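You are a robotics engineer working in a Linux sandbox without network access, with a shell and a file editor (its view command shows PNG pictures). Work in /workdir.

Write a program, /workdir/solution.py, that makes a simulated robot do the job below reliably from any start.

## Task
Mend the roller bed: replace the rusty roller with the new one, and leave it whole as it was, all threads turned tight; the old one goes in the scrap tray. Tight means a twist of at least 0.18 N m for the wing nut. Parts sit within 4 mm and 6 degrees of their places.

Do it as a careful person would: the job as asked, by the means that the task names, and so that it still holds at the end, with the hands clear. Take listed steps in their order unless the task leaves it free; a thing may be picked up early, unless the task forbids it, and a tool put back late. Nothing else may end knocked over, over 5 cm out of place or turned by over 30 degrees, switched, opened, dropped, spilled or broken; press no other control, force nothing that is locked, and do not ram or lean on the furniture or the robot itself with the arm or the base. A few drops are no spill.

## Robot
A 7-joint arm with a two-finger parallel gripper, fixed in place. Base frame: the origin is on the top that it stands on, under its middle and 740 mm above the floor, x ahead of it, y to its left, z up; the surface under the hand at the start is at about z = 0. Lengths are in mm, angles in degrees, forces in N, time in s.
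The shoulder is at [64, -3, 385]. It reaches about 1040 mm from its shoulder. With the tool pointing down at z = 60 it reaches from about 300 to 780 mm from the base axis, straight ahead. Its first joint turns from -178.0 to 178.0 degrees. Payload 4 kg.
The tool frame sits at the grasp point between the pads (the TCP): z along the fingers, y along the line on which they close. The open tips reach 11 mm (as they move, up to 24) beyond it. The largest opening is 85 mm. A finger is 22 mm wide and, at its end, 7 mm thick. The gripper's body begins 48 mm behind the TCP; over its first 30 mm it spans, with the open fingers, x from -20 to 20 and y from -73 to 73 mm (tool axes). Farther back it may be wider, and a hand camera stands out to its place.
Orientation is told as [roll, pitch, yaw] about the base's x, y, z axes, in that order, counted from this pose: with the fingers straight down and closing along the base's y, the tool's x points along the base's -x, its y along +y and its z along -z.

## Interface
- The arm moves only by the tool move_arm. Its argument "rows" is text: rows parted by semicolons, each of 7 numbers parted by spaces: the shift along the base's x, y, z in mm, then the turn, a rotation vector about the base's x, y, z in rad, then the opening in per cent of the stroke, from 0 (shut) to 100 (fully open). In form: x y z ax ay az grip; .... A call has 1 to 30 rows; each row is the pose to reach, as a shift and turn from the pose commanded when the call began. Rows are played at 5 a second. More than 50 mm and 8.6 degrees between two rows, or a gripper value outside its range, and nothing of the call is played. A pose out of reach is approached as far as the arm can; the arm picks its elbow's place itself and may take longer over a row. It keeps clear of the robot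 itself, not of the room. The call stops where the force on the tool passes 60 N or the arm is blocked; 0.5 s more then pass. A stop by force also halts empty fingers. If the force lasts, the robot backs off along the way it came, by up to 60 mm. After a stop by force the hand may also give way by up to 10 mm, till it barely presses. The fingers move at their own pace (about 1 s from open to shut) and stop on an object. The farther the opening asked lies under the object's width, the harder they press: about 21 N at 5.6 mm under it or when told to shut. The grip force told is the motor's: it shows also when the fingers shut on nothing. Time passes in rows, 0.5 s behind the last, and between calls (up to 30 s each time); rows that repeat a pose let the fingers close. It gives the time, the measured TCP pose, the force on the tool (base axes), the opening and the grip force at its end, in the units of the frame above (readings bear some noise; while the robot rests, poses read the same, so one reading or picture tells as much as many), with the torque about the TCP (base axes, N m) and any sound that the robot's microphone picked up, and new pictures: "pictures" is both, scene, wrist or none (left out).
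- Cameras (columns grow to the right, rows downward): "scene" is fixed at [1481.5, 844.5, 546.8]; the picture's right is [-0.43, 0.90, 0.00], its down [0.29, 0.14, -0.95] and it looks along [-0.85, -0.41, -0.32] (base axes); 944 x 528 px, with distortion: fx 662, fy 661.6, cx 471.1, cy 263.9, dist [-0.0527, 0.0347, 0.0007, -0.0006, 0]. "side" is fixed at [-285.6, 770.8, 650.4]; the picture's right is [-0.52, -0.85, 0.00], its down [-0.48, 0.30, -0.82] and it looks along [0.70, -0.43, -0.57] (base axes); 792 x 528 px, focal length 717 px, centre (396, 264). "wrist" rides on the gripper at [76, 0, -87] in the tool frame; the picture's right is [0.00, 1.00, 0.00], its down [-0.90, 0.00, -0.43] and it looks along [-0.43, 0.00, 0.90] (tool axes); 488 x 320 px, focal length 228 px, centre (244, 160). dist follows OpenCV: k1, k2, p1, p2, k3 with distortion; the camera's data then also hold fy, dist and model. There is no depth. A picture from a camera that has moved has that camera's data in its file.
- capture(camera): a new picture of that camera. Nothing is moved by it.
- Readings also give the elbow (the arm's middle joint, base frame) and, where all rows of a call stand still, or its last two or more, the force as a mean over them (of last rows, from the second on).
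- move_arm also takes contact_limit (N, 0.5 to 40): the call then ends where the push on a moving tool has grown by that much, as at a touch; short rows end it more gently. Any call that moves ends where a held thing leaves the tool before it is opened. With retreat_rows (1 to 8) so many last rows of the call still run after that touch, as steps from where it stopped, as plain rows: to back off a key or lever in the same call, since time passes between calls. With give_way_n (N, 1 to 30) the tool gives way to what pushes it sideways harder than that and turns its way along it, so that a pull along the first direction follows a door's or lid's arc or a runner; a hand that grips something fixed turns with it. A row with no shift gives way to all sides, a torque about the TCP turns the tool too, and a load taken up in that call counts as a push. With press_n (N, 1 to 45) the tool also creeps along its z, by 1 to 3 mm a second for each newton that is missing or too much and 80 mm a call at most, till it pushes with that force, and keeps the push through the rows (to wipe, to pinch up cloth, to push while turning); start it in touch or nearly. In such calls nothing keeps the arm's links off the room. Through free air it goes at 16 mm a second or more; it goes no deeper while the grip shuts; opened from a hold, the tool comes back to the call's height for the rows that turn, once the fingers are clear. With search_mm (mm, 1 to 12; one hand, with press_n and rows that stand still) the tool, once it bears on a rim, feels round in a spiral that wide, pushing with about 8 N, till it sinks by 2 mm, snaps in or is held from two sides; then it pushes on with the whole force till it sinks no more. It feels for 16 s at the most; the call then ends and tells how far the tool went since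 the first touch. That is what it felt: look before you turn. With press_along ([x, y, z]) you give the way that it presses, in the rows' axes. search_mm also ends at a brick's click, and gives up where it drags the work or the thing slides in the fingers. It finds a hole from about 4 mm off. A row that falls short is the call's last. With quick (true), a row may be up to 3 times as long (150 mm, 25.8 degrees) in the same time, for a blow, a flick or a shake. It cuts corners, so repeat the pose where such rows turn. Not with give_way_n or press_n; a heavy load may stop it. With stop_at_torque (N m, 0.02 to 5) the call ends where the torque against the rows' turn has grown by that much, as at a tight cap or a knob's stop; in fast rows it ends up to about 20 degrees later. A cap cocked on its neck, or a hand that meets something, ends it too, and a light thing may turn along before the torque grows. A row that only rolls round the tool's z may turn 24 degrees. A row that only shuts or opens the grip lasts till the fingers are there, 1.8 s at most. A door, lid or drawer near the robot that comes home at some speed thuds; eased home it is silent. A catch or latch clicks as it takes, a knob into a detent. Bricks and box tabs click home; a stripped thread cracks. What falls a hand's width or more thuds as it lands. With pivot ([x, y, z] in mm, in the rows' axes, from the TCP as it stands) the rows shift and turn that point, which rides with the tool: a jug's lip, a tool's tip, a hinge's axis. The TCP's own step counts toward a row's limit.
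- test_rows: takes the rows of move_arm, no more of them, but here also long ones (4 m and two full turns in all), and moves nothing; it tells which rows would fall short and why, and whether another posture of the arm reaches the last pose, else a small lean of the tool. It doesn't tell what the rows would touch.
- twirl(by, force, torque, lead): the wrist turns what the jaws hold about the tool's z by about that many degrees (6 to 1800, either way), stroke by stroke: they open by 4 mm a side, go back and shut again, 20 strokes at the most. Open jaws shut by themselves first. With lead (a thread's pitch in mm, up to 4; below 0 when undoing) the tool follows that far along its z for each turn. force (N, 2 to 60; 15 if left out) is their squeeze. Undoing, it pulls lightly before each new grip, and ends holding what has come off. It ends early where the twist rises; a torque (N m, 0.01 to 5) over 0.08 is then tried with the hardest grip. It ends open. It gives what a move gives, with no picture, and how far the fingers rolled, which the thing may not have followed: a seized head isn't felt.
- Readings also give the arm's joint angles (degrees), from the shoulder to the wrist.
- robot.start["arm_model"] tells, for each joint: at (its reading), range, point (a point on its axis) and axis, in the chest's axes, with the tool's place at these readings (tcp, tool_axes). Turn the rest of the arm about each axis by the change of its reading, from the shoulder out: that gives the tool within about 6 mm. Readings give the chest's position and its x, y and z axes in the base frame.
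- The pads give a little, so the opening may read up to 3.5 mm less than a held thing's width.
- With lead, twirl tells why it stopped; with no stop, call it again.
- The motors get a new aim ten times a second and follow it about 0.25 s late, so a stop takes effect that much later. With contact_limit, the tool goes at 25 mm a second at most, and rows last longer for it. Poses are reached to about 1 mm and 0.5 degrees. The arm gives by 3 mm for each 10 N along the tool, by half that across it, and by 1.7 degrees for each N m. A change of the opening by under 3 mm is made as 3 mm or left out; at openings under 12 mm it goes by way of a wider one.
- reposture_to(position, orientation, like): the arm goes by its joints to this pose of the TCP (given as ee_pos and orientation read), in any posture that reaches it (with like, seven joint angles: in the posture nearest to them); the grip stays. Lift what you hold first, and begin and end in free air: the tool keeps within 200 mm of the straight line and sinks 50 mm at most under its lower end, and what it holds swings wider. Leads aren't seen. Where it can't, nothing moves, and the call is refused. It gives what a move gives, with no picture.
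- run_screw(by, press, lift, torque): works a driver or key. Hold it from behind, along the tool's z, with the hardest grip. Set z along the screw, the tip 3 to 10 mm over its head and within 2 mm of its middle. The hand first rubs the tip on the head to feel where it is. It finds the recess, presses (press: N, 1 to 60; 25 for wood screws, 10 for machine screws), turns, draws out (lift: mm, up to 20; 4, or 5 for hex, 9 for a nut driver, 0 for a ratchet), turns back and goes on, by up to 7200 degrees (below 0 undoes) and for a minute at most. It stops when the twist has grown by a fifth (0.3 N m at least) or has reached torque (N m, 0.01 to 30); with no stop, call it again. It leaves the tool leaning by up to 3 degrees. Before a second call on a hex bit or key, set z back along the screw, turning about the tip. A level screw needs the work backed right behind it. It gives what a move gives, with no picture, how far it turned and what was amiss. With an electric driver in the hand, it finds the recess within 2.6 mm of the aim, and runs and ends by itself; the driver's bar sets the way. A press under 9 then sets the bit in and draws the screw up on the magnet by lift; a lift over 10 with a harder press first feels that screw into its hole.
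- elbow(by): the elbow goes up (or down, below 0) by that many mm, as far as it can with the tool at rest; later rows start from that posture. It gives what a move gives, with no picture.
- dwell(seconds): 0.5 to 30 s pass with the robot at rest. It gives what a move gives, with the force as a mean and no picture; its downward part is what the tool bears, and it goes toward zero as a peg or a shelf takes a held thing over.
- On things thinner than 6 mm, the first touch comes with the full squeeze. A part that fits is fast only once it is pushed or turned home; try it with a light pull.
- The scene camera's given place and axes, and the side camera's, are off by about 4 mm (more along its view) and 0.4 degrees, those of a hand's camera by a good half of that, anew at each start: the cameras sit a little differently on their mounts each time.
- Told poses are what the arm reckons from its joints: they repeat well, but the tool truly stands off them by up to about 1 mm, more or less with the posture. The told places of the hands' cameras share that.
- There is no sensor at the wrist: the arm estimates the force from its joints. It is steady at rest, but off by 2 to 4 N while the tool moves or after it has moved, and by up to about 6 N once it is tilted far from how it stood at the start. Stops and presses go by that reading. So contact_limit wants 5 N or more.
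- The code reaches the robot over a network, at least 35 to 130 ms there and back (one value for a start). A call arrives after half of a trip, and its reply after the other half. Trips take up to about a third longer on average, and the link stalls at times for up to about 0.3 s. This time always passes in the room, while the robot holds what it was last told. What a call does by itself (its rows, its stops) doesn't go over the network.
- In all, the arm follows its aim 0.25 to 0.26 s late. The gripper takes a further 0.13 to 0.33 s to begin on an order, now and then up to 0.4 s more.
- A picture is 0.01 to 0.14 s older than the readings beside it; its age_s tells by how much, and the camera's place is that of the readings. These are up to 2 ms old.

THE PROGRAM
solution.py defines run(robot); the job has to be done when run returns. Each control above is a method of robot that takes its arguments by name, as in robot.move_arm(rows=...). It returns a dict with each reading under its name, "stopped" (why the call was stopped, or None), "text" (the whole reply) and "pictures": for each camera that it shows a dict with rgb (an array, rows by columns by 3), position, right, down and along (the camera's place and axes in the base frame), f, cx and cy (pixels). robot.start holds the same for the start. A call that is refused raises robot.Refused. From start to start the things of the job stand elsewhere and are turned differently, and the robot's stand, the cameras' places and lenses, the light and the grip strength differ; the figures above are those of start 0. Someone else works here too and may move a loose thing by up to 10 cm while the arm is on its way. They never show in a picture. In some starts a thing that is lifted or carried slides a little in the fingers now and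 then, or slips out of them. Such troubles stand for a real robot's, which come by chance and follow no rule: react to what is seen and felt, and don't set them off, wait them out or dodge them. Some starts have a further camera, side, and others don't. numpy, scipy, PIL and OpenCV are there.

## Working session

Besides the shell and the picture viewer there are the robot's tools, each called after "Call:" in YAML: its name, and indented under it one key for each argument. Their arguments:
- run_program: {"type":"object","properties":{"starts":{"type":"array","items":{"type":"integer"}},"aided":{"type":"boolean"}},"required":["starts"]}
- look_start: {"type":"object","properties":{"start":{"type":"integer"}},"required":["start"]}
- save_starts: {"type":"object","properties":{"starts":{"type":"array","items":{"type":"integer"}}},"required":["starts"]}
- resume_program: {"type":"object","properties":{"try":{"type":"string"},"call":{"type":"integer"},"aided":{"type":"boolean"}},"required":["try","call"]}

Start 0 reads:
t: 0.0
ee_pos: [381.3, 387.2, 340.2]
orientation: [0.0, 0.0, 0.0]
force: [0.0, 0.0, 0.0]
wrist_torque: [0.0, 0.0, 0.0]
gripper_width: 85.1
grip_force: 0.1
joint angles: [53.1, 29.2, 4.8, 79.8, -2.5, 71.1, 131.9]
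elbow: [188.0, 161.0, 752.1]
chest position: [-0.1, -0.1, 384.9]
chest axes: [[1.0, 0.0, 0.0], [0.0, 1.0, 0.0], [0.0, 0.0, 1.0]]
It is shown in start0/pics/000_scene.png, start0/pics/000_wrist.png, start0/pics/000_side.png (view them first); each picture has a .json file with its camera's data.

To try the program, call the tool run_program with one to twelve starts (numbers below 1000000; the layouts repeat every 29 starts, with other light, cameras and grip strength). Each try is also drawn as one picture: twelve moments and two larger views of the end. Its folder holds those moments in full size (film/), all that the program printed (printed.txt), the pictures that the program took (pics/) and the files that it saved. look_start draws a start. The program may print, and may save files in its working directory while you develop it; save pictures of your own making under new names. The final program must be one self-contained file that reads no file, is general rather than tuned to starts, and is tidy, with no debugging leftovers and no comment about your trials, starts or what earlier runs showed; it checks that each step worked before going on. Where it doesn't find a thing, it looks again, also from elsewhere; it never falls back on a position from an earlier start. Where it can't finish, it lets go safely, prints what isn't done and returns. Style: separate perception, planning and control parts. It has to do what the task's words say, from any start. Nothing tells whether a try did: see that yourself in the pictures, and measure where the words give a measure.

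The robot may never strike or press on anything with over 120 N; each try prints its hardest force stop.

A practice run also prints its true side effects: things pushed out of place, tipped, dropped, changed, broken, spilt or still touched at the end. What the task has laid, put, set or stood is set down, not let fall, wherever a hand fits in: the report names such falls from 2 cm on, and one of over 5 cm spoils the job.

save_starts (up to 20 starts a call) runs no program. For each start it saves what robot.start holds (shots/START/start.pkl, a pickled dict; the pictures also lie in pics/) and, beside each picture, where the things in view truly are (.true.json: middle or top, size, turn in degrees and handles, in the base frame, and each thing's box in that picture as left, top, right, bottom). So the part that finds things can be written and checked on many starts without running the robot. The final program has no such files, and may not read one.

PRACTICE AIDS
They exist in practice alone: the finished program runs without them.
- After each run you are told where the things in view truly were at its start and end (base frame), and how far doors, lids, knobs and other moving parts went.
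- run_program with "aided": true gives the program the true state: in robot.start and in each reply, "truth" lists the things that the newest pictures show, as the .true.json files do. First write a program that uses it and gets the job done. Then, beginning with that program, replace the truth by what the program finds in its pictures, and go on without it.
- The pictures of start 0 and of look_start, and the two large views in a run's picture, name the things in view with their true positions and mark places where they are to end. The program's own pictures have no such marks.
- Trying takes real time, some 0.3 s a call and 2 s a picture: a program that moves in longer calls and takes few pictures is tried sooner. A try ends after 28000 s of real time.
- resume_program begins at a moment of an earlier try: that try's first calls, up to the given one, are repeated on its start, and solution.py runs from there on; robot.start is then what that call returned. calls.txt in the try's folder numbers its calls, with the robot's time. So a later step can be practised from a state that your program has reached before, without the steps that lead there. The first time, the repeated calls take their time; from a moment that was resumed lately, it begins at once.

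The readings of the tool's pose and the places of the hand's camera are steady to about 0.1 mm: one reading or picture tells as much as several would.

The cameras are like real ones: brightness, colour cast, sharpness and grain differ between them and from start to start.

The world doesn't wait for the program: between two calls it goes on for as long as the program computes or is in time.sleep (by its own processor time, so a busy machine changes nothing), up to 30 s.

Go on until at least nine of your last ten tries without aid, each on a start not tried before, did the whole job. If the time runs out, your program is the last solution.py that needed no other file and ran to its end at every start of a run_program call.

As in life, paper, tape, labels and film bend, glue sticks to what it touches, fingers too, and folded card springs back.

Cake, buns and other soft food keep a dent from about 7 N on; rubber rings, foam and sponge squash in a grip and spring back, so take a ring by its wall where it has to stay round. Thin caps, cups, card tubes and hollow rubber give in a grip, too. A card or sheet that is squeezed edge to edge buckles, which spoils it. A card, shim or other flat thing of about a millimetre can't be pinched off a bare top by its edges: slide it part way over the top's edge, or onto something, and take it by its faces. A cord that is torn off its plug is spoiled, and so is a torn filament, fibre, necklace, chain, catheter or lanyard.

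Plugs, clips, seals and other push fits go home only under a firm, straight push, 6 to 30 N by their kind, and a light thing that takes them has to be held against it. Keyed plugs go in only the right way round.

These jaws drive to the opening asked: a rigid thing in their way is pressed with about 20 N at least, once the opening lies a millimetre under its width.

```bash
cd /workdir; ls -laR . | head -50; cat start0/pics/*.json; nproc; free -g; python3 -c "import cv2, scipy, numpy; print(cv2.__version__, scipy.__version__, numpy.__version__)"
```

```text
.:
total 16
drwxr-xr-x  4 agent agent 4096 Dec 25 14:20 .
drwxr-xr-x 22 root  root  4096 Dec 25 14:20 ..
drwxr-xr-x  2 agent agent 4096 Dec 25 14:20 pics
drwxr-xr-x  3 agent agent 4096 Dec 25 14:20 start0

./pics:
total 8
drwxr-xr-x 2 agent agent 4096 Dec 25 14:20 .
drwxr-xr-x 4 agent agent 4096 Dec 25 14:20 ..

./start0:
total 12
drwxr-xr-x 3 agent agent 4096 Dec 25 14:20 .
drwxr-xr-x 4 agent agent 4096 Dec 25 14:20 ..
drwxr-xr-x 2 agent agent 4096 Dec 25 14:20 pics

./start0/pics:
total 1612
drwxr-xr-x 2 agent agent   4096 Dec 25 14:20 .
drwxr-xr-x 3 agent agent   4096 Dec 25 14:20 ..
-rw-r--r-- 1 agent agent    273 Jan  1  1970 000_scene.json
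-rw-r--r-- 1 agent agent 763759 Jan  1  1970 000_scene.png
-rw-r--r-- 1 agent agent    197 Jan  1  1970 000_side.json
-rw-r--r-- 1 agent agent 636694 Jan  1  1970 000_side.png
-rw-r--r-- 1 agent agent    193 Jan  1  1970 000_wrist.json
-rw-r--r-- 1 agent agent 225022 Jan  1  1970 000_wrist.png
{"position": [1481.5, 844.5, 546.8], "right": [-0.4333, 0.9012, 0.0], "down": [0.2866, 0.1378, -0.9481], "along": [-0.8545, -0.4109, -0.318], "f": 662.0, "cx": 471.1, "cy": 263.9, "fy": 661.6, "dist": [-0.0527, 0.0347, 0.0007, -0.0006, 0], "model": "radial", "age_s": 0.04}{"position": [-285.6, 770.8, 650.4], "right": [-0.5244, -0.8514, 0.0], "down": [-0.4843, 0.2983, -0.8225], "along": [0.7003, -0.4314, -0.5688], "f": 716.8, "cx": 396.0, "cy": 264.0, "age_s": 0.032}{"position": [305.6, 386.6, 427.2], "right": [0.0016, 1.0, -0.0004], "down": [0.9027, -0.0013, 0.4301], "along": [0.4301, -0.0011, -0.9027], "f": 228.1, "cx": 244.0, "cy": 160.0, "age_s": 0.02}2
               total        used        free      shared  buff/cache   available
Mem:               3           0           3           0           0           3
Swap:              0           0           0
4.12.0 1.16.1 2.3.5
```

View /workdir/start0/pics/000_scene.png

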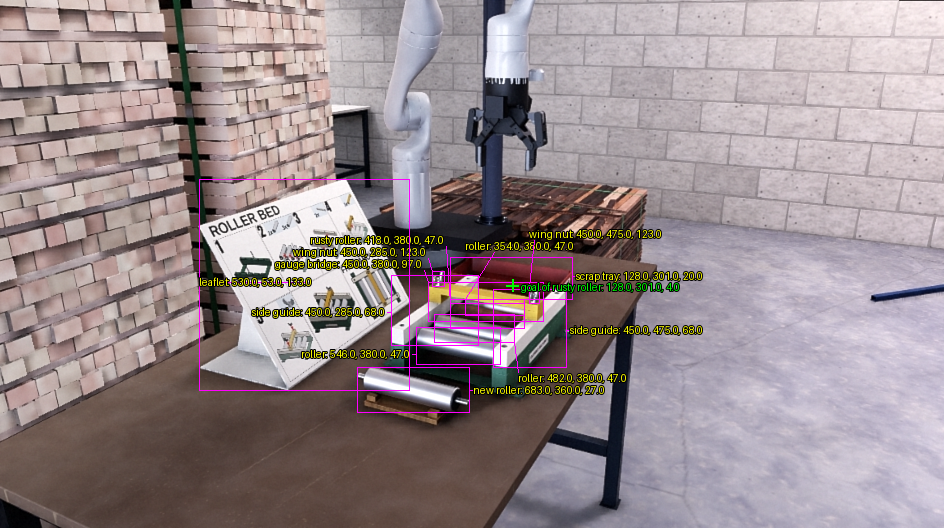

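View /workdir/start0/pics/000_wrist.png

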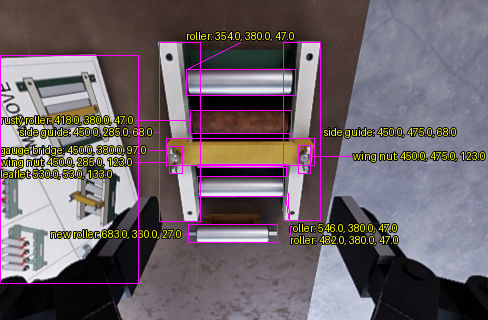

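View /workdir/start0/pics/000_side.png

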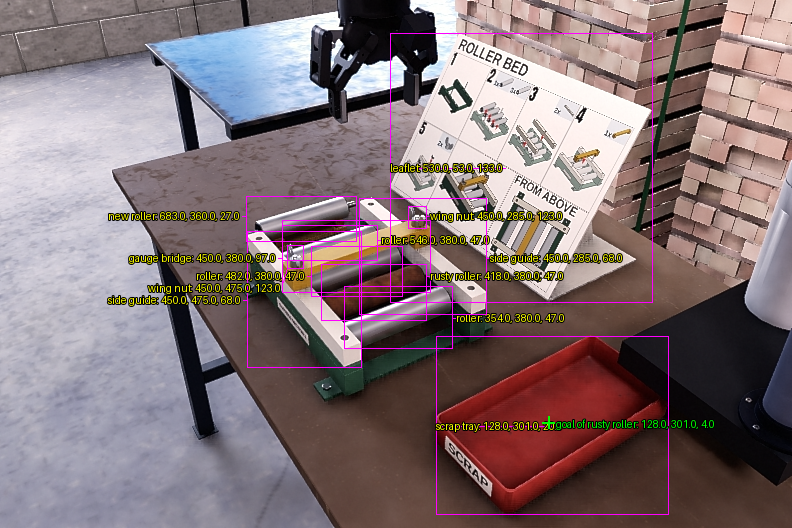

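Call:
save_starts:
  starts: [0,1,2,3,4,5,6,7,8,9,10,11,12,13,14,15,16,17,18,19]

```text
shots/0: start.pkl, pics/000_scene.true.json, pics/000_wrist.true.json, pics/000_side.true.json
shots/1: start.pkl, pics/000_scene.true.json, pics/000_wrist.true.json, pics/000_side.true.json
shots/2: start.pkl, pics/000_scene.true.json, pics/000_wrist.true.json, pics/000_side.true.json
shots/3: start.pkl, pics/000_scene.true.json, pics/000_wrist.true.json, pics/000_side.true.json
shots/4: start.pkl, pics/000_scene.true.json, pics/000_wrist.true.json, pics/000_side.true.json
shots/5: start.pkl, pics/000_scene.true.json, pics/000_wrist.true.json, pics/000_side.true.json
shots/6: start.pkl, pics/000_scene.true.json, pics/000_wrist.true.json, pics/000_side.true.json
shots/7: start.pkl, pics/000_scene.true.json, pics/000_wrist.true.json, pics/000_side.true.json
shots/8: start.pkl, pics/000_scene.true.json, pics/000_wrist.true.json, pics/000_side.true.json
shots/9: start.pkl, pics/000_scene.true.json, pics/000_wrist.true.json, pics/000_side.true.json
shots/10: start.pkl, pics/000_scene.true.json, pics/000_wrist.true.json, pics/000_side.true.json
shots/11: start.pkl, pics/000_scene.true.json, pics/000_wrist.true.json, pics/000_side.true.json
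shots/12: start.pkl, pics/000_scene.true.json, pics/000_wrist.true.json, pics/000_side.true.json
shots/13: start.pkl, pics/000_scene.true.json, pics/000_wrist.true.json, pics/000_side.true.json
shots/14: start.pkl, pics/000_scene.true.json, pics/000_wrist.true.json, pics/000_side.true.json
shots/15: start.pkl, pics/000_scene.true.json, pics/000_wrist.true.json, pics/000_side.true.json
shots/16: start.pkl, pics/000_scene.true.json, pics/000_wrist.true.json, pics/000_side.true.json
shots/17: start.pkl, pics/000_scene.true.json, pics/000_wrist.true.json, pics/000_side.true.json
shots/18: start.pkl, pics/000_scene.true.json, pics/000_wrist.true.json, pics/000_side.true.json
shots/19: start.pkl, pics/000_scene.true.json, pics/000_wrist.true.json, pics/000_side.true.json
```

Call:
save_starts:
  starts: [20,21,22,23,24,25,26,27,28,29,30,31,32,33,34,35,36,37,38,39]

```text
shots/20: start.pkl, pics/000_scene.true.json, pics/000_wrist.true.json, pics/000_side.true.json
shots/21: start.pkl, pics/000_scene.true.json, pics/000_wrist.true.json, pics/000_side.true.json
shots/22: start.pkl, pics/000_scene.true.json, pics/000_wrist.true.json, pics/000_side.true.json
shots/23: start.pkl, pics/000_scene.true.json, pics/000_wrist.true.json, pics/000_side.true.json
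shots/24: start.pkl, pics/000_scene.true.json, pics/000_wrist.true.json, pics/000_side.true.json
shots/25: start.pkl, pics/000_scene.true.json, pics/000_wrist.true.json, pics/000_side.true.json
shots/26: start.pkl, pics/000_scene.true.json, pics/000_wrist.true.json, pics/000_side.true.json
shots/27: start.pkl, pics/000_scene.true.json, pics/000_wrist.true.json, pics/000_side.true.json
shots/28: start.pkl, pics/000_scene.true.json, pics/000_wrist.true.json, pics/000_side.true.json
shots/29: start.pkl, pics/000_scene.true.json, pics/000_wrist.true.json, pics/000_side.true.json
shots/30: start.pkl, pics/000_scene.true.json, pics/000_wrist.true.json, pics/000_side.true.json
shots/31: start.pkl, pics/000_scene.true.json, pics/000_wrist.true.json, pics/000_side.true.json
shots/32: start.pkl, pics/000_scene.true.json, pics/000_wrist.true.json, pics/000_side.true.json
shots/33: start.pkl, pics/000_scene.true.json, pics/000_wrist.true.json, pics/000_side.true.json
shots/34: start.pkl, pics/000_scene.true.json, pics/000_wrist.true.json, pics/000_side.true.json
shots/35: start.pkl, pics/000_scene.true.json, pics/000_wrist.true.json, pics/000_side.true.json
shots/36: start.pkl, pics/000_scene.true.json, pics/000_wrist.true.json, pics/000_side.true.json
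shots/37: start.pkl, pics/000_scene.true.json, pics/000_wrist.true.json, pics/000_side.true.json
shots/38: start.pkl, pics/000_scene.true.json, pics/000_wrist.true.json, pics/000_side.true.json
shots/39: start.pkl, pics/000_scene.true.json, pics/000_wrist.true.json, pics/000_side.true.json
```

```bash
cd /workdir; ls -R shots/0; python3 -c "
import json
for c in ['scene','wrist']:
    d=json.load(open('shots/0/pics/000_%s.true.json'%c))
    print(json.dumps(d)[:5000])
import pickle
s=pickle.load(open('shots/0/start.pkl','rb'))
for k,v in s.items():
    if k=='pictures':
        for c,p in v.items(): print(c,{a:(b if a!='rgb' else b.shape) for a,b in p.items()})
    else: print(k,v)
"
```

```text
shots/0:
pics
start.pkl

shots/0/pics:
000_scene.json
000_scene.png
000_scene.true.json
000_side.json
000_side.png
000_side.true.json
000_wrist.json
000_wrist.png
000_wrist.true.json
{"time_s": 0.0, "things": [{"name": "roller", "centre": [546.0, 380.0, 47.0], "size": [38.0, 200.0, 38.0], "yaw": 180.0, "tilt": 0, "foot_top_z": [28.0, 66.0], "box": [416, 327, 500, 364]}, {"name": "roller", "centre": [482.0, 380.0, 47.0], "size": [38.0, 200.0, 38.0], "yaw": 180.0, "tilt": 0, "foot_top_z": [28.0, 66.0], "box": [434, 314, 514, 342]}, {"name": "new roller", "centre": [683.0, 360.0, 27.0], "size": [38.0, 200.0, 38.0], "yaw": 180.0, "tilt": 8, "foot_top_z": [6.0, 48.0], "box": [357, 367, 469, 412]}, {"name": "roller", "centre": [354.0, 380.0, 47.0], "size": [38.0, 200.0, 38.0], "yaw": 180.0, "tilt": 0, "foot_top_z": [28.0, 66.0], "box": [465, 299, 524, 315]}, {"name": "side guide", "centre": [450.0, 475.0, 68.0], "size": [300.0, 24.0, 28.0], "yaw": -180.0, "tilt": 0, "foot_top_z": [54.0, 82.0], "box": [493, 289, 566, 367]}, {"name": "side guide", "centre": [450.0, 285.0, 68.0], "size":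 [300.0, 24.0, 28.0], "yaw": -180.0, "tilt": 0, "foot_top_z": [54.0, 82.0], "box": [391, 275, 478, 345]}, {"name": "gauge bridge", "centre": [450.0, 380.0, 97.0], "size": [32.0, 216.0, 30.0], "yaw": -180.0, "tilt": 0, "foot_top_z": [82.0, 112.0], "box": [428, 282, 543, 321]}, {"name": "wing nut", "centre": [450.0, 475.0, 123.0], "size": [40.0, 17.0, 22.0], "yaw": -180.0, "tilt": 0, "foot_top_z": [112.0, 134.0], "box": [529, 286, 539, 303]}, {"name": "wing nut", "centre": [450.0, 285.0, 123.0], "size": [40.0, 17.0, 22.0], "yaw": -180.0, "tilt": 0, "foot_top_z": [112.0, 134.0], "box": [432, 271, 444, 286]}, {"name": "rusty roller", "centre": [418.0, 380.0, 47.0], "size": [38.0, 200.0, 38.0], "yaw": 180.0, "tilt": 0, "foot_top_z": [28.0, 66.0], "box": [450, 303, 524, 328]}, {"name": "bed scrap", "top": [128.0, 301.0, 4.0], "size": [124.0, 254.0], "yaw": -178.0}, {"name": "scrap tray", "centre": [128.0, 301.0, 20.0], "size": [130.0, 260.0, 40.0], "yaw": -178.0, "tilt": 0, "foot_top_z": [0.0, 40.0], "box": [450, 257, 572, 299]}, {"name": "leaflet", "centre": [530.0, 53.0, 133.0], "size": [420.0, 193.0, 265.0], "yaw": -178.0, "tilt": 0, "foot_top_z": [0.0, 265.0], "box": [199, 179, 409, 390]}]}
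{"time_s": 0.0, "things": [{"name": "roller", "centre": [546.0, 380.0, 47.0], "size": [38.0, 200.0, 38.0], "yaw": 180.0, "tilt": 0, "foot_top_z": [28.0, 66.0], "box": [197, 176, 285, 196]}, {"name": "roller", "centre": [482.0, 380.0, 47.0], "size": [38.0, 200.0, 38.0], "yaw": 180.0, "tilt": 0, "foot_top_z": [28.0, 66.0], "box": [197, 164, 286, 167]}, {"name": "new roller", "centre": [683.0, 360.0, 27.0], "size": [38.0, 200.0, 38.0], "yaw": 180.0, "tilt": 8, "foot_top_z": [6.0, 48.0], "box": [188, 224, 277, 242]}, {"name": "roller", "centre": [354.0, 380.0, 47.0], "size": [38.0, 200.0, 38.0], "yaw": 180.0, "tilt": 0, "foot_top_z": [28.0, 66.0], "box": [186, 69, 295, 95]}, {"name": "side guide", "centre": [450.0, 475.0, 68.0], "size": [300.0, 24.0, 28.0], "yaw": -180.0, "tilt": 0, "foot_top_z": [54.0, 82.0], "box": [283, 42, 320, 220]}, {"name": "side guide", "centre": [450.0, 285.0, 68.0], "size": [300.0, 24.0, 28.0], "yaw": -180.0, "tilt": 0, "foot_top_z": [54.0, 82.0], "box": [159, 42, 200, 221]}, {"name": "gauge bridge", "centre": [450.0, 380.0, 97.0], "size": [32.0, 216.0, 30.0], "yaw": -180.0, "tilt": 0, "foot_top_z": [82.0, 112.0], "box": [166, 138, 314, 165]}, {"name": "wing nut", "centre": [450.0, 475.0, 123.0], "size": [40.0, 17.0, 22.0], "yaw": -180.0, "tilt": 0, "foot_top_z": [112.0, 134.0], "box": [298, 145, 310, 173]}, {"name": "wing nut", "centre": [450.0, 285.0, 123.0], "size": [40.0, 17.0, 22.0], "yaw": -180.0, "tilt": 0, "foot_top_z": [112.0, 134.0], "box": [169, 146, 182, 173]}, {"name": "rusty roller", "centre": [418.0, 380.0, 47.0], "size": [38.0, 200.0, 38.0], "yaw": 180.0, "tilt": 0, "foot_top_z": [28.0, 66.0], "box": [190, 110, 291, 133]}, {"name": "bed scrap", "top": [128.0, 301.0, 4.0], "size": [124.0, 254.0], "yaw": -178.0}, {"name": "scrap tray",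 "centre": [128.0, 301.0, 20.0], "size": [130.0, 260.0, 40.0], "yaw": -178.0, "tilt": 0, "foot_top_z": [0.0, 40.0]}, {"name": "leaflet", "centre": [530.0, 53.0, 133.0], "size": [420.0, 193.0, 265.0], "yaw": -178.0, "tilt": 0, "foot_top_z": [0.0, 265.0], "box": [0, 55, 138, 283]}]}
stopped None
text t: 0.0
ee_pos: [381.3, 387.2, 340.2]
orientation: [0.0, 0.0, 0.0]
force: [0.0, 0.0, 0.0]
wrist_torque: [0.0, 0.0, 0.0]
gripper_width: 85.1
grip_force: 0.1
joint angles: [53.1, 29.2, 4.8, 79.8, -2.5, 71.1, 131.9]
elbow: [188.0, 161.0, 752.1]
chest position: [-0.1, -0.1, 384.9]
chest axes: [[1.0, 0.0, 0.0], [0.0, 1.0, 0.0], [0.0, 0.0, 1.0]]
t 0.0
ee_pos [381.3, 387.2, 340.2]
orientation [0.0, 0.0, 0.0]
force [0.0, 0.0, 0.0]
wrist_torque [0.0, 0.0, 0.0]
gripper_width 85.1
grip_force 0.1
joint angles [53.1, 29.2, 4.8, 79.8, -2.5, 71.1, 131.9]
elbow [188.0, 161.0, 752.1]
chest position [-0.1, -0.1, 384.9]
chest axes [[1.0, 0.0, 0.0], [0.0, 1.0, 0.0], [0.0, 0.0, 1.0]]
scene {'position': array([1481.5,  844.5,  546.8]), 'right': array([-0.4333,  0.9012,  0.    ]), 'down': array([ 0.2866,  0.1378, -0.9481]), 'along': array([-0.8545, -0.4109, -0.318 ]), 'f': 662.0, 'cx': 471.1, 'cy': 263.9, 'fy': 661.6, 'dist': array([-0.0527,  0.0347,  0.0007, -0.0006,  0.    ]), 'model': 'radial', 'age_s': 0.04, 'rgb': (528, 944, 3)}
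wrist {'position': array([305.6, 386.6, 427.2]), 'right': array([ 1.6e-03,  1.0e+00, -4.0e-04]), 'down': array([ 0.9027, -0.0013,  0.4301]), 'along': array([ 0.4301, -0.0011, -0.9027]), 'f': 228.1, 'cx': 244.0, 'cy': 160.0, 'age_s': 0.02, 'rgb': (320, 488, 3)}
side {'position': array([-285.6,  770.8,  650.4]), 'right': array([-0.5244, -0.8514,  0.    ]), 'down': array([-0.4843,  0.2983, -0.8225]), 'along': array([ 0.7003, -0.4314, -0.5688]), 'f': 716.8, 'cx': 396.0, 'cy': 264.0, 'age_s': 0.032, 'rgb': (528, 792, 3)}
arm_model {'at': [53.11, 29.19, 4.81, 79.8, -2.46, 71.12, 131.88], 'range': [[-175.0, 175.0], [-126.0, 126.0], [-175.0, 175.0], [2.0, 145.0], [-175.0, 175.0], [-117.0, 117.0], [-175.0, 175.0]], 'point': [[60.0, 0.0, -128.3], [64.3, -3.2, 0.0], [131.0, 75.0, 183.7], [187.8, 161.3, 367.1], [314.7, 312.3, 299.4], [381.5, 387.0, 265.1], [381.4, 387.0, 97.6]], 'axis': [[0.0, 0.0, 1.0], [-0.7998, 0.6003, 0.0], [-0.2928, -0.3901, -0.873], [-0.753, 0.6567, -0.0409], [-0.6318, -0.7043, 0.3237], [-0.7444, 0.6677, -0.0004], [-0.0001, 0.0004, 1.0]], 'slides': [False, False, False, False, False, False, False], 'tcp': [381.4, 387.0, -44.4], 'tool_axes': [[-1.0, 0.0001, -0.0001], [0.0001, 1.0, -0.0004], [0.0001, -0.0004, -1.0]]}
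```

```bash
cd /workdir; python3 -c "
import json,pickle
for i in range(40):
    s=pickle.load(open('shots/%d/start.pkl'%i,'rb'))
    T={}
    for c in s['pictures']:
        for t in json.load(open('shots/%d/pics/000_%s.true.json'%(i,c)))['things']:
            T[(t['name'],tuple(t.get('centre',t.get('top'))))]=t
    print(i,s['ee_pos'],s['orientation'],list(s['pictures']),s['joint angles'],s['chest position'])
    print('    ', '; '.join('%s %s %s'%(k[0],[int(a) for a in k[1]],int(t['yaw'])) for k,t in sorted(T.items()) if k[0] not in('bed scrap',)))
"
```

```text
0 [381.3, 387.2, 340.2] [0.0, 0.0, 0.0] ['scene', 'wrist', 'side'] [53.1, 29.2, 4.8, 79.8, -2.5, 71.1, 131.9] [-0.1, -0.1, 384.9]
     gauge bridge [450, 380, 97] -180; leaflet [530, 53, 133] -178; new roller [683, 360, 27] 180; roller [354, 380, 47] 180; roller [482, 380, 47] 180; roller [546, 380, 47] 180; rusty roller [418, 380, 47] 180; scrap tray [128, 301, 20] -178; side guide [450, 285, 68] -180; side guide [450, 475, 68] -180; wing nut [450, 285, 123] -180; wing nut [450, 475, 123] -180
1 [501.6, 183.6, 385.8] [0.2, 0.0, -0.1] ['scene', 'wrist', 'side'] [-1.1, 29.1, -38.8, 78.3, 18.0, 78.7, 142.3] [-0.1, -0.2, 384.9]
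     gauge bridge [339, 438, 97] 45; new roller [161, 288, 27] 45; roller [271, 371, 47] 45; roller [317, 416, 47] 45; roller [407, 506, 47] 45; rusty roller [362, 461, 47] 45; side guide [272, 506, 68] 45; side guide [407, 371, 68] 45; wing nut [272, 506, 123] 45; wing nut [407, 371, 123] 45
2 [338.6, -310.8, 361.4] [0.0, 0.0, 0.0] ['scene', 'wrist', 'side'] [-45.6, 17.2, 3.6, 94.4, -1.1, 68.4, -130.5] [-0.0, 0.0, 384.8]
     gauge bridge [587, -120, 97] 135; leaflet [327, -231, 133] 142; new roller [737, -298, 27] 135; roller [519, -52, 47] 135; roller [610, -143, 47] 135; roller [655, -188, 47] 135; rusty roller [564, -97, 47] 135; side guide [520, -187, 68] 135; side guide [654, -53, 68] 135; wing nut [520, -187, 123] 135; wing nut [654, -53, 123] 135
3 [455.4, 63.3, 416.9] [0.0, 0.0, 0.0] ['scene', 'wrist', 'side'] [-25.6, 18.5, -47.2, 88.6, 13.7, 78.8, 157.3] [0.2, 0.1, 384.8]
     gauge bridge [410, 368, 97] 45; new roller [232, 217, 27] 45; roller [342, 300, 47] 45; roller [387, 345, 47] 45; roller [478, 436, 47] 45; rusty roller [433, 390, 47] 45; side guide [343, 435, 68] 45; side guide [477, 301, 68] 45; wing nut [343, 435, 123] 45; wing nut [477, 301, 123] 45
4 [220.7, 436.6, 362.9] [0.0, 0.0, 0.0] ['scene', 'wrist', 'side'] [66.6, 23.5, -4.6, 84.9, 1.9, 71.7, 108.6] [-0.2, -0.1, 384.8]
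     gauge bridge [450, 380, 97] -180; new roller [683, 360, 27] 180; roller [354, 380, 47] 180; roller [482, 380, 47] 180; roller [546, 380, 47] 180; rusty roller [418, 380, 47] 180; scrap tray [130, 292, 20] 151; side guide [450, 285, 68] -180; side guide [450, 475, 68] -180; wing nut [450, 285, 123] -180; wing nut [450, 475, 123] -180
5 [433.3, 328.2, 370.1] [0.0, 0.0, 0.0] ['scene', 'wrist', 'side'] [38.3, 27.5, -4.7, 77.1, 2.2, 75.5, 137.1] [0.1, 0.0, 384.9]
     gauge bridge [339, 438, 97] 45; new roller [161, 288, 27] 45; roller [271, 371, 47] 45; roller [317, 416, 47] 45; roller [407, 506, 47] 45; rusty roller [362, 461, 47] 45; side guide [272, 506, 68] 45; side guide [407, 371, 68] 45; wing nut [272, 506, 123] 45; wing nut [407, 371, 123] 45
6 [400.4, 319.5, 359.5] [0.0, 0.0, 0.0] ['scene', 'wrist', 'side'] [37.6, 24.1, -8.2, 84.8, 3.5, 71.3, 133.8] [-0.1, 0.1, 384.8]
     gauge bridge [304, 403, 97] 45; new roller [126, 253, 27] 45; roller [236, 335, 47] 45; roller [281, 380, 47] 45; roller [372, 471, 47] 45; rusty roller [327, 426, 47] 45; side guide [237, 470, 68] 45; side guide [371, 336, 68] 45; wing nut [237, 470, 123] 45; wing nut [371, 336, 123] 45
7 [438.1, 321.1, 384.8] [0.0, 0.1, 0.0] ['scene', 'wrist', 'side'] [35.9, 27.0, -7.0, 75.4, 3.2, 77.9, 137.2] [0.1, 0.1, 384.8]
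     gauge bridge [587, -49, 97] 135; new roller [737, -228, 27] 135; roller [519, 19, 47] 135; roller [610, -72, 47] 135; roller [655, -117, 47] 135; rusty roller [564, -27, 47] 135; scrap tray [317, 143, 20] 144; side guide [520, -116, 68] 135; side guide [654, 18, 68] 135; wing nut [520, -116, 123] 135; wing nut [654, 18, 123] 135
8 [153.3, 433.3, 323.4] [0.0, 0.0, 0.0] ['scene', 'wrist', 'side'] [72.1, 23.0, -7.9, 93.6, 3.4, 63.6, 99.1] [-0.0, 0.0, 384.9]
     gauge bridge [233, 332, 97] 45; leaflet [-12, 605, 133] 41; new roller [75, 460, 19] -48; roller [165, 264, 47] 45; roller [211, 310, 47] 45; roller [301, 400, 47] 45; rusty roller [256, 355, 47] 45; side guide [166, 400, 68] 45; side guide [300, 265, 68] 45; wing nut [166, 400, 123] 45; wing nut [300, 265, 123] 45
9 [300.7, -321.6, 391.2] [0.0, 0.0, -0.1] ['scene', 'wrist', 'side'] [-48.0, 13.8, 6.9, 93.4, -1.7, 73.0, -124.9] [0.2, 0.3, 384.8]
     gauge bridge [550, -80, 97] 0; new roller [477, 92, 19] -106; roller [454, -80, 47] 0; roller [518, -80, 47] 0; roller [646, -80, 47] 0; rusty roller [582, -80, 47] 0; side guide [550, -175, 68] 0; side guide [550, 15, 68] 0; wing nut [550, -175, 123] 0; wing nut [550, 15, 123] 0
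10 [511.9, 183.1, 316.9] [0.1, 0.1, -0.1] ['scene', 'wrist', 'side'] [-2.7, 34.6, -41.0, 84.5, 23.3, 69.6, 138.4] [-0.1, 0.2, 384.8]
     gauge bridge [658, -120, 97] 135; new roller [808, -298, 27] 135; roller [590, -52, 47] 135; roller [680, -143, 47] 135; roller [726, -188, 47] 135; rusty roller [635, -97, 47] 135; scrap tray [299, 85, 20] 143; side guide [591, -187, 68] 135; side guide [725, -53, 68] 135; wing nut [591, -187, 123] 135; wing nut [725, -53, 123] 135
11 [314.1, 336.5, 366.7] [0.1, 0.0, 0.0] ['scene', 'wrist', 'side'] [49.4, 17.7, -4.5, 92.8, 1.4, 69.5, 125.9] [0.1, 0.2, 384.8]
     gauge bridge [375, 403, 97] 45; leaflet [57, 528, 133] 50; new roller [196, 253, 27] 45; roller [307, 335, 47] 45; roller [352, 380, 47] 45; roller [443, 471, 47] 45; rusty roller [397, 426, 47] 45; side guide [308, 470, 68] 45; side guide [442, 336, 68] 45; wing nut [307, 470, 123] 45; wing nut [442, 336, 123] 45
12 [481.7, -253.5, 342.7] [0.0, 0.0, -0.1] ['scene', 'wrist', 'side'] [-15.4, 28.6, 25.2, 82.5, -12.4, 71.6, -138.3] [0.1, 0.0, 384.8]
     gauge bridge [550, 70, 97] 0; new roller [374, 157, 19] 15; roller [454, 70, 47] 0; roller [518, 70, 47] 0; roller [646, 70, 47] 0; rusty roller [582, 70, 47] 0; side guide [550, -25, 68] 0; side guide [550, 165, 68] 0; wing nut [550, -25, 123] 0; wing nut [550, 165, 123] 0
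13 [-15.2, -375.8, 414.5] [0.0, 0.0, 0.0] ['scene', 'wrist', 'side'] [-98.6, 10.6, 3.6, 93.1, -0.7, 76.3, -77.7] [-0.0, -0.1, 384.9]
     gauge bridge [297, -410, 97] -45; new roller [147, -232, 27] -45; roller [229, -342, 47] -45; roller [274, -387, 47] -45; roller [365, -478, 47] -45; rusty roller [320, -433, 47] -45; side guide [230, -477, 68] -45; side guide [364, -343, 68] -45; wing nut [230, -477, 123] -45; wing nut [364, -343, 123] -45
14 [211.4, 408.1, 330.4] [0.0, 0.0, 0.0] ['scene', 'wrist', 'side'] [64.6, 21.5, -6.7, 94.4, 2.7, 64.2, 108.0] [0.0, 0.1, 384.8]
     gauge bridge [304, 403, 97] 45; leaflet [-3, 588, 133] 47; new roller [125, 253, 27] 45; roller [236, 335, 47] 45; roller [281, 380, 47] 45; roller [372, 471, 47] 45; rusty roller [327, 426, 47] 45; side guide [237, 470, 68] 45; side guide [371, 336, 68] 45; wing nut [237, 470, 123] 45; wing nut [371, 336, 123] 45
15 [161.0, 395.9, 329.9] [0.1, 0.0, 0.0] ['scene', 'wrist', 'side'] [71.1, 18.2, -5.9, 99.5, 2.1, 62.4, 102.4] [0.0, 0.0, 384.8]
     gauge bridge [269, 368, 97] 45; leaflet [35, 671, 133] 45; new roller [66, 435, 19] -23; roller [201, 300, 47] 45; roller [246, 345, 47] 45; roller [336, 436, 47] 45; rusty roller [291, 390, 47] 45; side guide [201, 435, 68] 45; side guide [336, 301, 68] 45; wing nut [201, 435, 123] 45; wing nut [336, 301, 123] 45
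16 [520.1, 157.4, 404.9] [0.0, 0.0, 0.0] ['scene', 'wrist', 'side'] [-5.7, 30.6, -42.7, 73.7, 20.3, 83.3, 144.8] [0.3, -0.1, 384.7]
     gauge bridge [587, -49, 97] 135; new roller [737, -228, 27] 135; roller [519, 18, 47] 135; roller [610, -72, 47] 135; roller [655, -117, 47] 135; rusty roller [564, -27, 47] 135; scrap tray [340, 127, 20] 124; side guide [520, -117, 68] 135; side guide [654, 18, 68] 135; wing nut [520, -117, 123] 135; wing nut [654, 18, 123] 135
17 [-82.5, 436.4, 403.4] [0.0, 0.0, 0.0] ['scene', 'wrist', 'side'] [95.3, 22.4, -19.0, 80.2, 7.3, 78.5, 65.6] [-0.0, 0.0, 384.9]
     gauge bridge [330, 500, 97] 90; leaflet [-2, 454, 133] 93; new roller [310, 267, 27] 90; roller [330, 404, 47] 90; roller [330, 468, 47] 90; roller [330, 596, 47] 90; rusty roller [330, 532, 47] 90; side guide [235, 500, 68] 90; side guide [425, 500, 68] 90; wing nut [235, 500, 123] 90; wing nut [425, 500, 123] 90
18 [397.6, -230.7, 419.0] [0.0, 0.0, 0.1] ['scene', 'wrist', 'side'] [-14.3, 14.3, 26.4, 88.7, -6.4, 78.5, -138.6] [0.1, 0.1, 384.7]
     gauge bridge [587, -120, 97] 135; leaflet [357, -326, 133] 128; new roller [737, -298, 27] 135; roller [519, -52, 47] 135; roller [610, -143, 47] 135; roller [655, -188, 47] 135; rusty roller [564, -97, 47] 135; side guide [520, -187, 68] 135; side guide [654, -53, 68] 135; wing nut [520, -187, 123] 135; wing nut [654, -53, 123] 135
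19 [-194.7, 416.9, 379.6] [0.1, 0.0, -0.1] ['scene', 'wrist', 'side'] [96.8, 31.6, -42.2, 76.9, 21.0, 79.2, 41.5] [0.1, 0.1, 384.7]
     gauge bridge [191, 587, 97] -135; new roller [370, 737, 27] -135; roller [123, 519, 47] -135; roller [214, 609, 47] -135; roller [259, 655, 47] -135; rusty roller [168, 564, 47] -135; scrap tray [28, 312, 20] -105; side guide [124, 654, 68] -135; side guide [258, 520, 68] -135; wing nut [124, 654, 123] -135; wing nut [258, 520, 123] -135
20 [277.0, 367.3, 335.7] [0.0, 0.0, 0.0] ['scene', 'wrist', 'side'] [55.8, 20.0, -4.7, 95.6, 1.8, 64.5, 119.0] [0.0, -0.1, 384.7]
     gauge bridge [304, 403, 97] 45; leaflet [66, 647, 133] 50; new roller [197, 253, 22] 54; roller [236, 335, 47] 45; roller [281, 380, 47] 45; roller [372, 471, 47] 45; rusty roller [327, 426, 47] 45; side guide [237, 470, 68] 45; side guide [371, 336, 68] 45; wing nut [237, 470, 123] 45; wing nut [371, 336, 123] 45
21 [395.4, 234.5, 418.9] [0.0, 0.0, 0.1] ['scene', 'wrist', 'side'] [16.5, 15.7, -24.3, 87.2, 6.5, 78.5, 138.7] [-0.0, 0.1, 384.6]
     gauge bridge [587, -49, 97] 135; new roller [661, -235, 19] -39; roller [519, 19, 47] 135; roller [610, -72, 47] 135; roller [655, -117, 47] 135; rusty roller [564, -27, 47] 135; scrap tray [418, 149, 20] 143; side guide [520, -116, 68] 135; side guide [654, 18, 68] 135; wing nut [520, -116, 123] 135; wing nut [654, 18, 123] 135
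22 [542.6, -35.9, 319.3] [0.0, -0.1, 0.1] ['scene', 'wrist', 'side'] [24.2, 32.7, 46.5, 87.4, -24.6, 70.4, -153.9] [-0.2, -0.2, 384.8]
     gauge bridge [587, -49, 97] 135; leaflet [308, -268, 133] 132; new roller [737, -228, 27] 135; roller [519, 19, 47] 135; roller [610, -72, 47] 135; roller [655, -117, 47] 135; rusty roller [564, -27, 47] 135; scrap tray [365, 133, 20] 141; side guide [520, -116, 68] 135; side guide [654, 18, 68] 135; wing nut [520, -116, 123] 135; wing nut [654, 18, 123] 135
23 [237.2, -367.6, 316.0] [0.0, 0.0, 0.0] ['scene', 'wrist', 'side'] [-60.6, 18.7, 5.1, 101.4, -1.9, 59.9, -113.6] [-0.2, -0.1, 384.9]
     gauge bridge [368, -269, 97] -45; new roller [304, -85, 19] 141; roller [300, -201, 47] -45; roller [345, -246, 47] -45; roller [436, -337, 47] -45; rusty roller [390, -291, 47] -45; side guide [301, -336, 68] -45; side guide [435, -202, 68] -45; wing nut [301, -336, 123] -45; wing nut [435, -202, 123] -45
24 [491.0, -233.3, 319.1] [0.0, 0.0, -0.1] ['scene', 'wrist', 'side'] [-11.1, 29.9, 27.7, 85.7, -14.5, 67.9, -139.0] [0.2, -0.1, 384.9]
     gauge bridge [550, 20, 97] 0; new roller [375, -11, 19] -11; roller [454, 20, 47] 0; roller [518, 20, 47] 0; roller [646, 20, 47] 0; rusty roller [582, 20, 47] 0; side guide [550, -75, 68] 0; side guide [550, 115, 68] 0; wing nut [550, -75, 123] 0; wing nut [550, 115, 123] 0
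25 [472.4, 268.3, 335.3] [0.0, 0.0, 0.0] ['scene', 'wrist', 'side'] [18.7, 30.2, -23.0, 82.0, 12.0, 70.2, 137.1] [0.1, 0.0, 384.7]
     gauge bridge [500, 330, 97] -180; leaflet [404, -4, 133] -172; new roller [733, 310, 27] 180; roller [404, 330, 47] 180; roller [532, 330, 47] 180; roller [596, 330, 47] 180; rusty roller [468, 330, 47] 180; side guide [500, 235, 68] -180; side guide [500, 425, 68] -180; wing nut [500, 235, 123] -180; wing nut [500, 425, 123] -180
26 [452.7, 87.2, 368.8] [0.1, 0.0, 0.0] ['scene', 'wrist', 'side'] [-26.7, 23.9, -55.5, 94.7, 20.4, 72.3, 147.2] [-0.0, 0.2, 384.8]
     gauge bridge [410, 297, 97] 45; new roller [276, 418, 19] 158; roller [342, 229, 47] 45; roller [387, 274, 47] 45; roller [478, 365, 47] 45; rusty roller [433, 320, 47] 45; side guide [343, 364, 68] 45; side guide [477, 230, 68] 45; wing nut [343, 364, 123] 45; wing nut [477, 230, 123] 45
27 [158.3, 459.0, 314.8] [0.0, 0.0, 0.1] ['scene', 'wrist', 'side'] [72.7, 26.8, -7.5, 89.3, 3.7, 64.2, 99.0] [0.1, -0.1, 384.6]
     gauge bridge [375, 403, 97] 45; leaflet [103, 565, 133] 54; new roller [257, 274, 19] -132; roller [307, 335, 47] 45; roller [352, 380, 47] 45; roller [443, 471, 47] 45; rusty roller [397, 426, 47] 45; side guide [308, 470, 68] 45; side guide [442, 336, 68] 45; wing nut [307, 470, 123] 45; wing nut [442, 336, 123] 45
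28 [40.4, 458.2, 410.4] [0.0, 0.0, 0.0] ['scene', 'wrist', 'side'] [97.4, 20.7, 7.5, 80.0, -2.7, 79.4, 90.1] [0.0, -0.1, 385.0]
     gauge bridge [450, 380, 97] -180; new roller [683, 360, 27] 180; roller [354, 380, 47] 180; roller [482, 380, 47] 180; roller [546, 380, 47] 180; rusty roller [418, 380, 47] 180; scrap tray [167, 325, 20] 170; side guide [450, 285, 68] -180; side guide [450, 475, 68] -180; wing nut [450, 285, 123] -180; wing nut [450, 475, 123] -180
29 [543.6, -8.7, 324.6] [0.0, 0.0, 0.0] ['scene', 'wrist', 'side'] [-34.1, 40.2, -59.4, 84.3, 35.1, 75.4, 151.9] [0.1, -0.2, 384.8]
     gauge bridge [450, 380, 97] -180; leaflet [530, 53, 133] -178; new roller [683, 360, 27] 180; roller [354, 380, 47] 180; roller [482, 380, 47] 180; roller [546, 380, 47] 180; rusty roller [418, 380, 47] 180; side guide [450, 285, 68] -180; side guide [450, 475, 68] -180; wing nut [450, 285, 123] -180; wing nut [450, 475, 123] -180
30 [441.2, 117.6, 330.7] [0.0, 0.0, 0.0] ['scene', 'wrist', 'side'] [-20.6, 25.6, -53.4, 99.9, 22.4, 65.8, 140.6] [-0.0, -0.1, 384.8]
     gauge bridge [339, 438, 97] 45; new roller [161, 288, 27] 45; roller [272, 371, 47] 45; roller [317, 416, 47] 45; roller [407, 506, 47] 45; rusty roller [362, 461, 47] 45; side guide [272, 506, 68] 45; side guide [407, 371, 68] 45; wing nut [272, 506, 123] 45; wing nut [407, 371, 123] 45
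31 [472.3, 269.6, 356.2] [0.1, -0.1, 0.0] ['scene', 'wrist', 'side'] [24.6, 28.0, -13.5, 79.8, 6.5, 72.8, 141.5] [-0.2, 0.0, 384.7]
     gauge bridge [587, -120, 97] 135; new roller [737, -298, 27] 135; roller [519, -52, 47] 135; roller [610, -143, 47] 135; roller [655, -188, 47] 135; rusty roller [564, -97, 47] 135; scrap tray [323, 165, 20] 134; side guide [520, -187, 68] 135; side guide [654, -53, 68] 135; wing nut [520, -187, 123] 135; wing nut [654, -53, 123] 135
32 [346.4, 302.5, 374.9] [0.0, 0.0, -0.1] ['scene', 'wrist', 'side'] [43.6, 16.6, -3.7, 92.6, 1.1, 70.7, 132.4] [0.0, -0.1, 384.8]
     gauge bridge [410, 368, 97] 45; new roller [232, 217, 27] 45; roller [342, 300, 47] 45; roller [387, 345, 47] 45; roller [478, 436, 47] 45; rusty roller [433, 390, 47] 45; side guide [343, 435, 68] 45; side guide [477, 301, 68] 45; wing nut [343, 435, 123] 45; wing nut [477, 301, 123] 45
33 [478.9, 257.2, 338.7] [0.0, 0.0, 0.0] ['scene', 'wrist', 'side'] [16.9, 30.0, -23.5, 81.8, 12.2, 70.7, 138.4] [0.0, -0.1, 384.7]
     gauge bridge [450, 380, 97] -180; leaflet [533, 64, 133] -177; new roller [683, 360, 27] 180; roller [354, 380, 47] 180; roller [482, 380, 47] 180; roller [546, 380, 47] 180; rusty roller [418, 380, 47] 180; side guide [450, 285, 68] -180; side guide [450, 475, 68] -180; wing nut [450, 285, 123] -180; wing nut [450, 475, 123] -180
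34 [185.0, 421.3, 358.8] [0.1, -0.1, 0.0] ['scene', 'wrist', 'side'] [71.2, 20.2, -3.0, 90.5, 1.2, 69.1, 105.6] [0.1, 0.1, 385.0]
     gauge bridge [339, 438, 97] 45; leaflet [142, 677, 133] 52; new roller [161, 288, 27] 45; roller [271, 371, 47] 45; roller [317, 416, 47] 45; roller [407, 506, 47] 45; rusty roller [362, 461, 47] 45; side guide [272, 506, 68] 45; side guide [407, 371, 68] 45; wing nut [272, 506, 123] 45; wing nut [407, 371, 123] 45
35 [270.2, 358.2, 342.1] [0.0, 0.0, 0.0] ['scene', 'wrist', 'side'] [55.6, 18.2, -5.0, 96.9, 1.7, 64.9, 118.9] [0.0, 0.0, 384.8]
     gauge bridge [304, 403, 97] 45; new roller [126, 253, 27] 45; roller [236, 335, 47] 45; roller [281, 380, 47] 45; roller [372, 471, 47] 45; rusty roller [327, 426, 47] 45; side guide [237, 470, 68] 45; side guide [371, 336, 68] 45; wing nut [237, 470, 123] 45; wing nut [371, 336, 123] 45
36 [427.8, -334.6, 402.2] [0.0, 0.0, 0.0] ['scene', 'wrist', 'side'] [-32.7, 26.5, 16.2, 73.2, -7.2, 81.3, -131.6] [-0.1, -0.0, 385.0]
     gauge bridge [587, -49, 97] 135; leaflet [293, -245, 133] 138; new roller [737, -228, 27] 135; roller [519, 19, 47] 135; roller [610, -72, 47] 135; roller [655, -117, 47] 135; rusty roller [564, -27, 47] 135; side guide [520, -116, 68] 135; side guide [654, 18, 68] 135; wing nut [520, -116, 123] 135; wing nut [654, 18, 123] 135
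37 [427.6, 314.5, 397.5] [0.0, 0.1, -0.2] ['scene', 'wrist', 'side'] [34.9, 25.1, -8.8, 76.1, 3.8, 79.1, 136.3] [-0.0, -0.0, 384.8]
     gauge bridge [233, 332, 97] 45; new roller [75, 460, 19] -48; roller [165, 264, 47] 45; roller [211, 310, 47] 45; roller [301, 400, 47] 45; rusty roller [256, 355, 47] 45; side guide [166, 400, 68] 45; side guide [301, 265, 68] 45; wing nut [166, 400, 123] 45; wing nut [301, 265, 123] 45
38 [440.0, -319.1, 379.1] [-0.1, 0.0, 0.0] ['scene', 'wrist', 'side'] [-31.2, 26.9, 14.5, 76.8, -6.6, 77.0, -134.4] [-0.1, 0.0, 384.7]
     gauge bridge [550, -80, 97] 0; new roller [477, 92, 19] -106; roller [454, -80, 47] 0; roller [518, -80, 47] 0; roller [646, -80, 47] 0; rusty roller [582, -80, 47] 0; side guide [550, -175, 68] 0; side guide [550, 15, 68] 0; wing nut [550, -175, 123] 0; wing nut [550, 15, 123] 0
39 [456.4, 120.9, 362.6] [0.0, -0.1, 0.0] ['scene', 'wrist', 'side'] [-18.3, 24.4, -50.6, 93.5, 19.7, 71.4, 143.9] [0.1, -0.1, 384.7]
     gauge bridge [658, -120, 97] 135; new roller [808, -298, 27] 135; roller [590, -52, 47] 135; roller [680, -143, 47] 135; roller [726, -188, 47] 135; rusty roller [635, -97, 47] 135; scrap tray [299, 85, 20] 143; side guide [591, -187, 68] 135; side guide [725, -53, 68] 135; wing nut [591, -187, 123] 135; wing nut [725, -53, 123] 135
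```

```bash
cd /workdir; mkdir -p v; python3 -c "
import cv2
im=cv2.imread('shots/0/pics/000_side.png')
cv2.imwrite('v/a.png',cv2.resize(im[20:320,380:680],None,fx=4,fy=4,interpolation=cv2.INTER_CUBIC))
cv2.imwrite('v/b.png',cv2.resize(im[170:420,220:520],None,fx=4,fy=4,interpolation=cv2.INTER_CUBIC))
"
```

```text
(no output)
```

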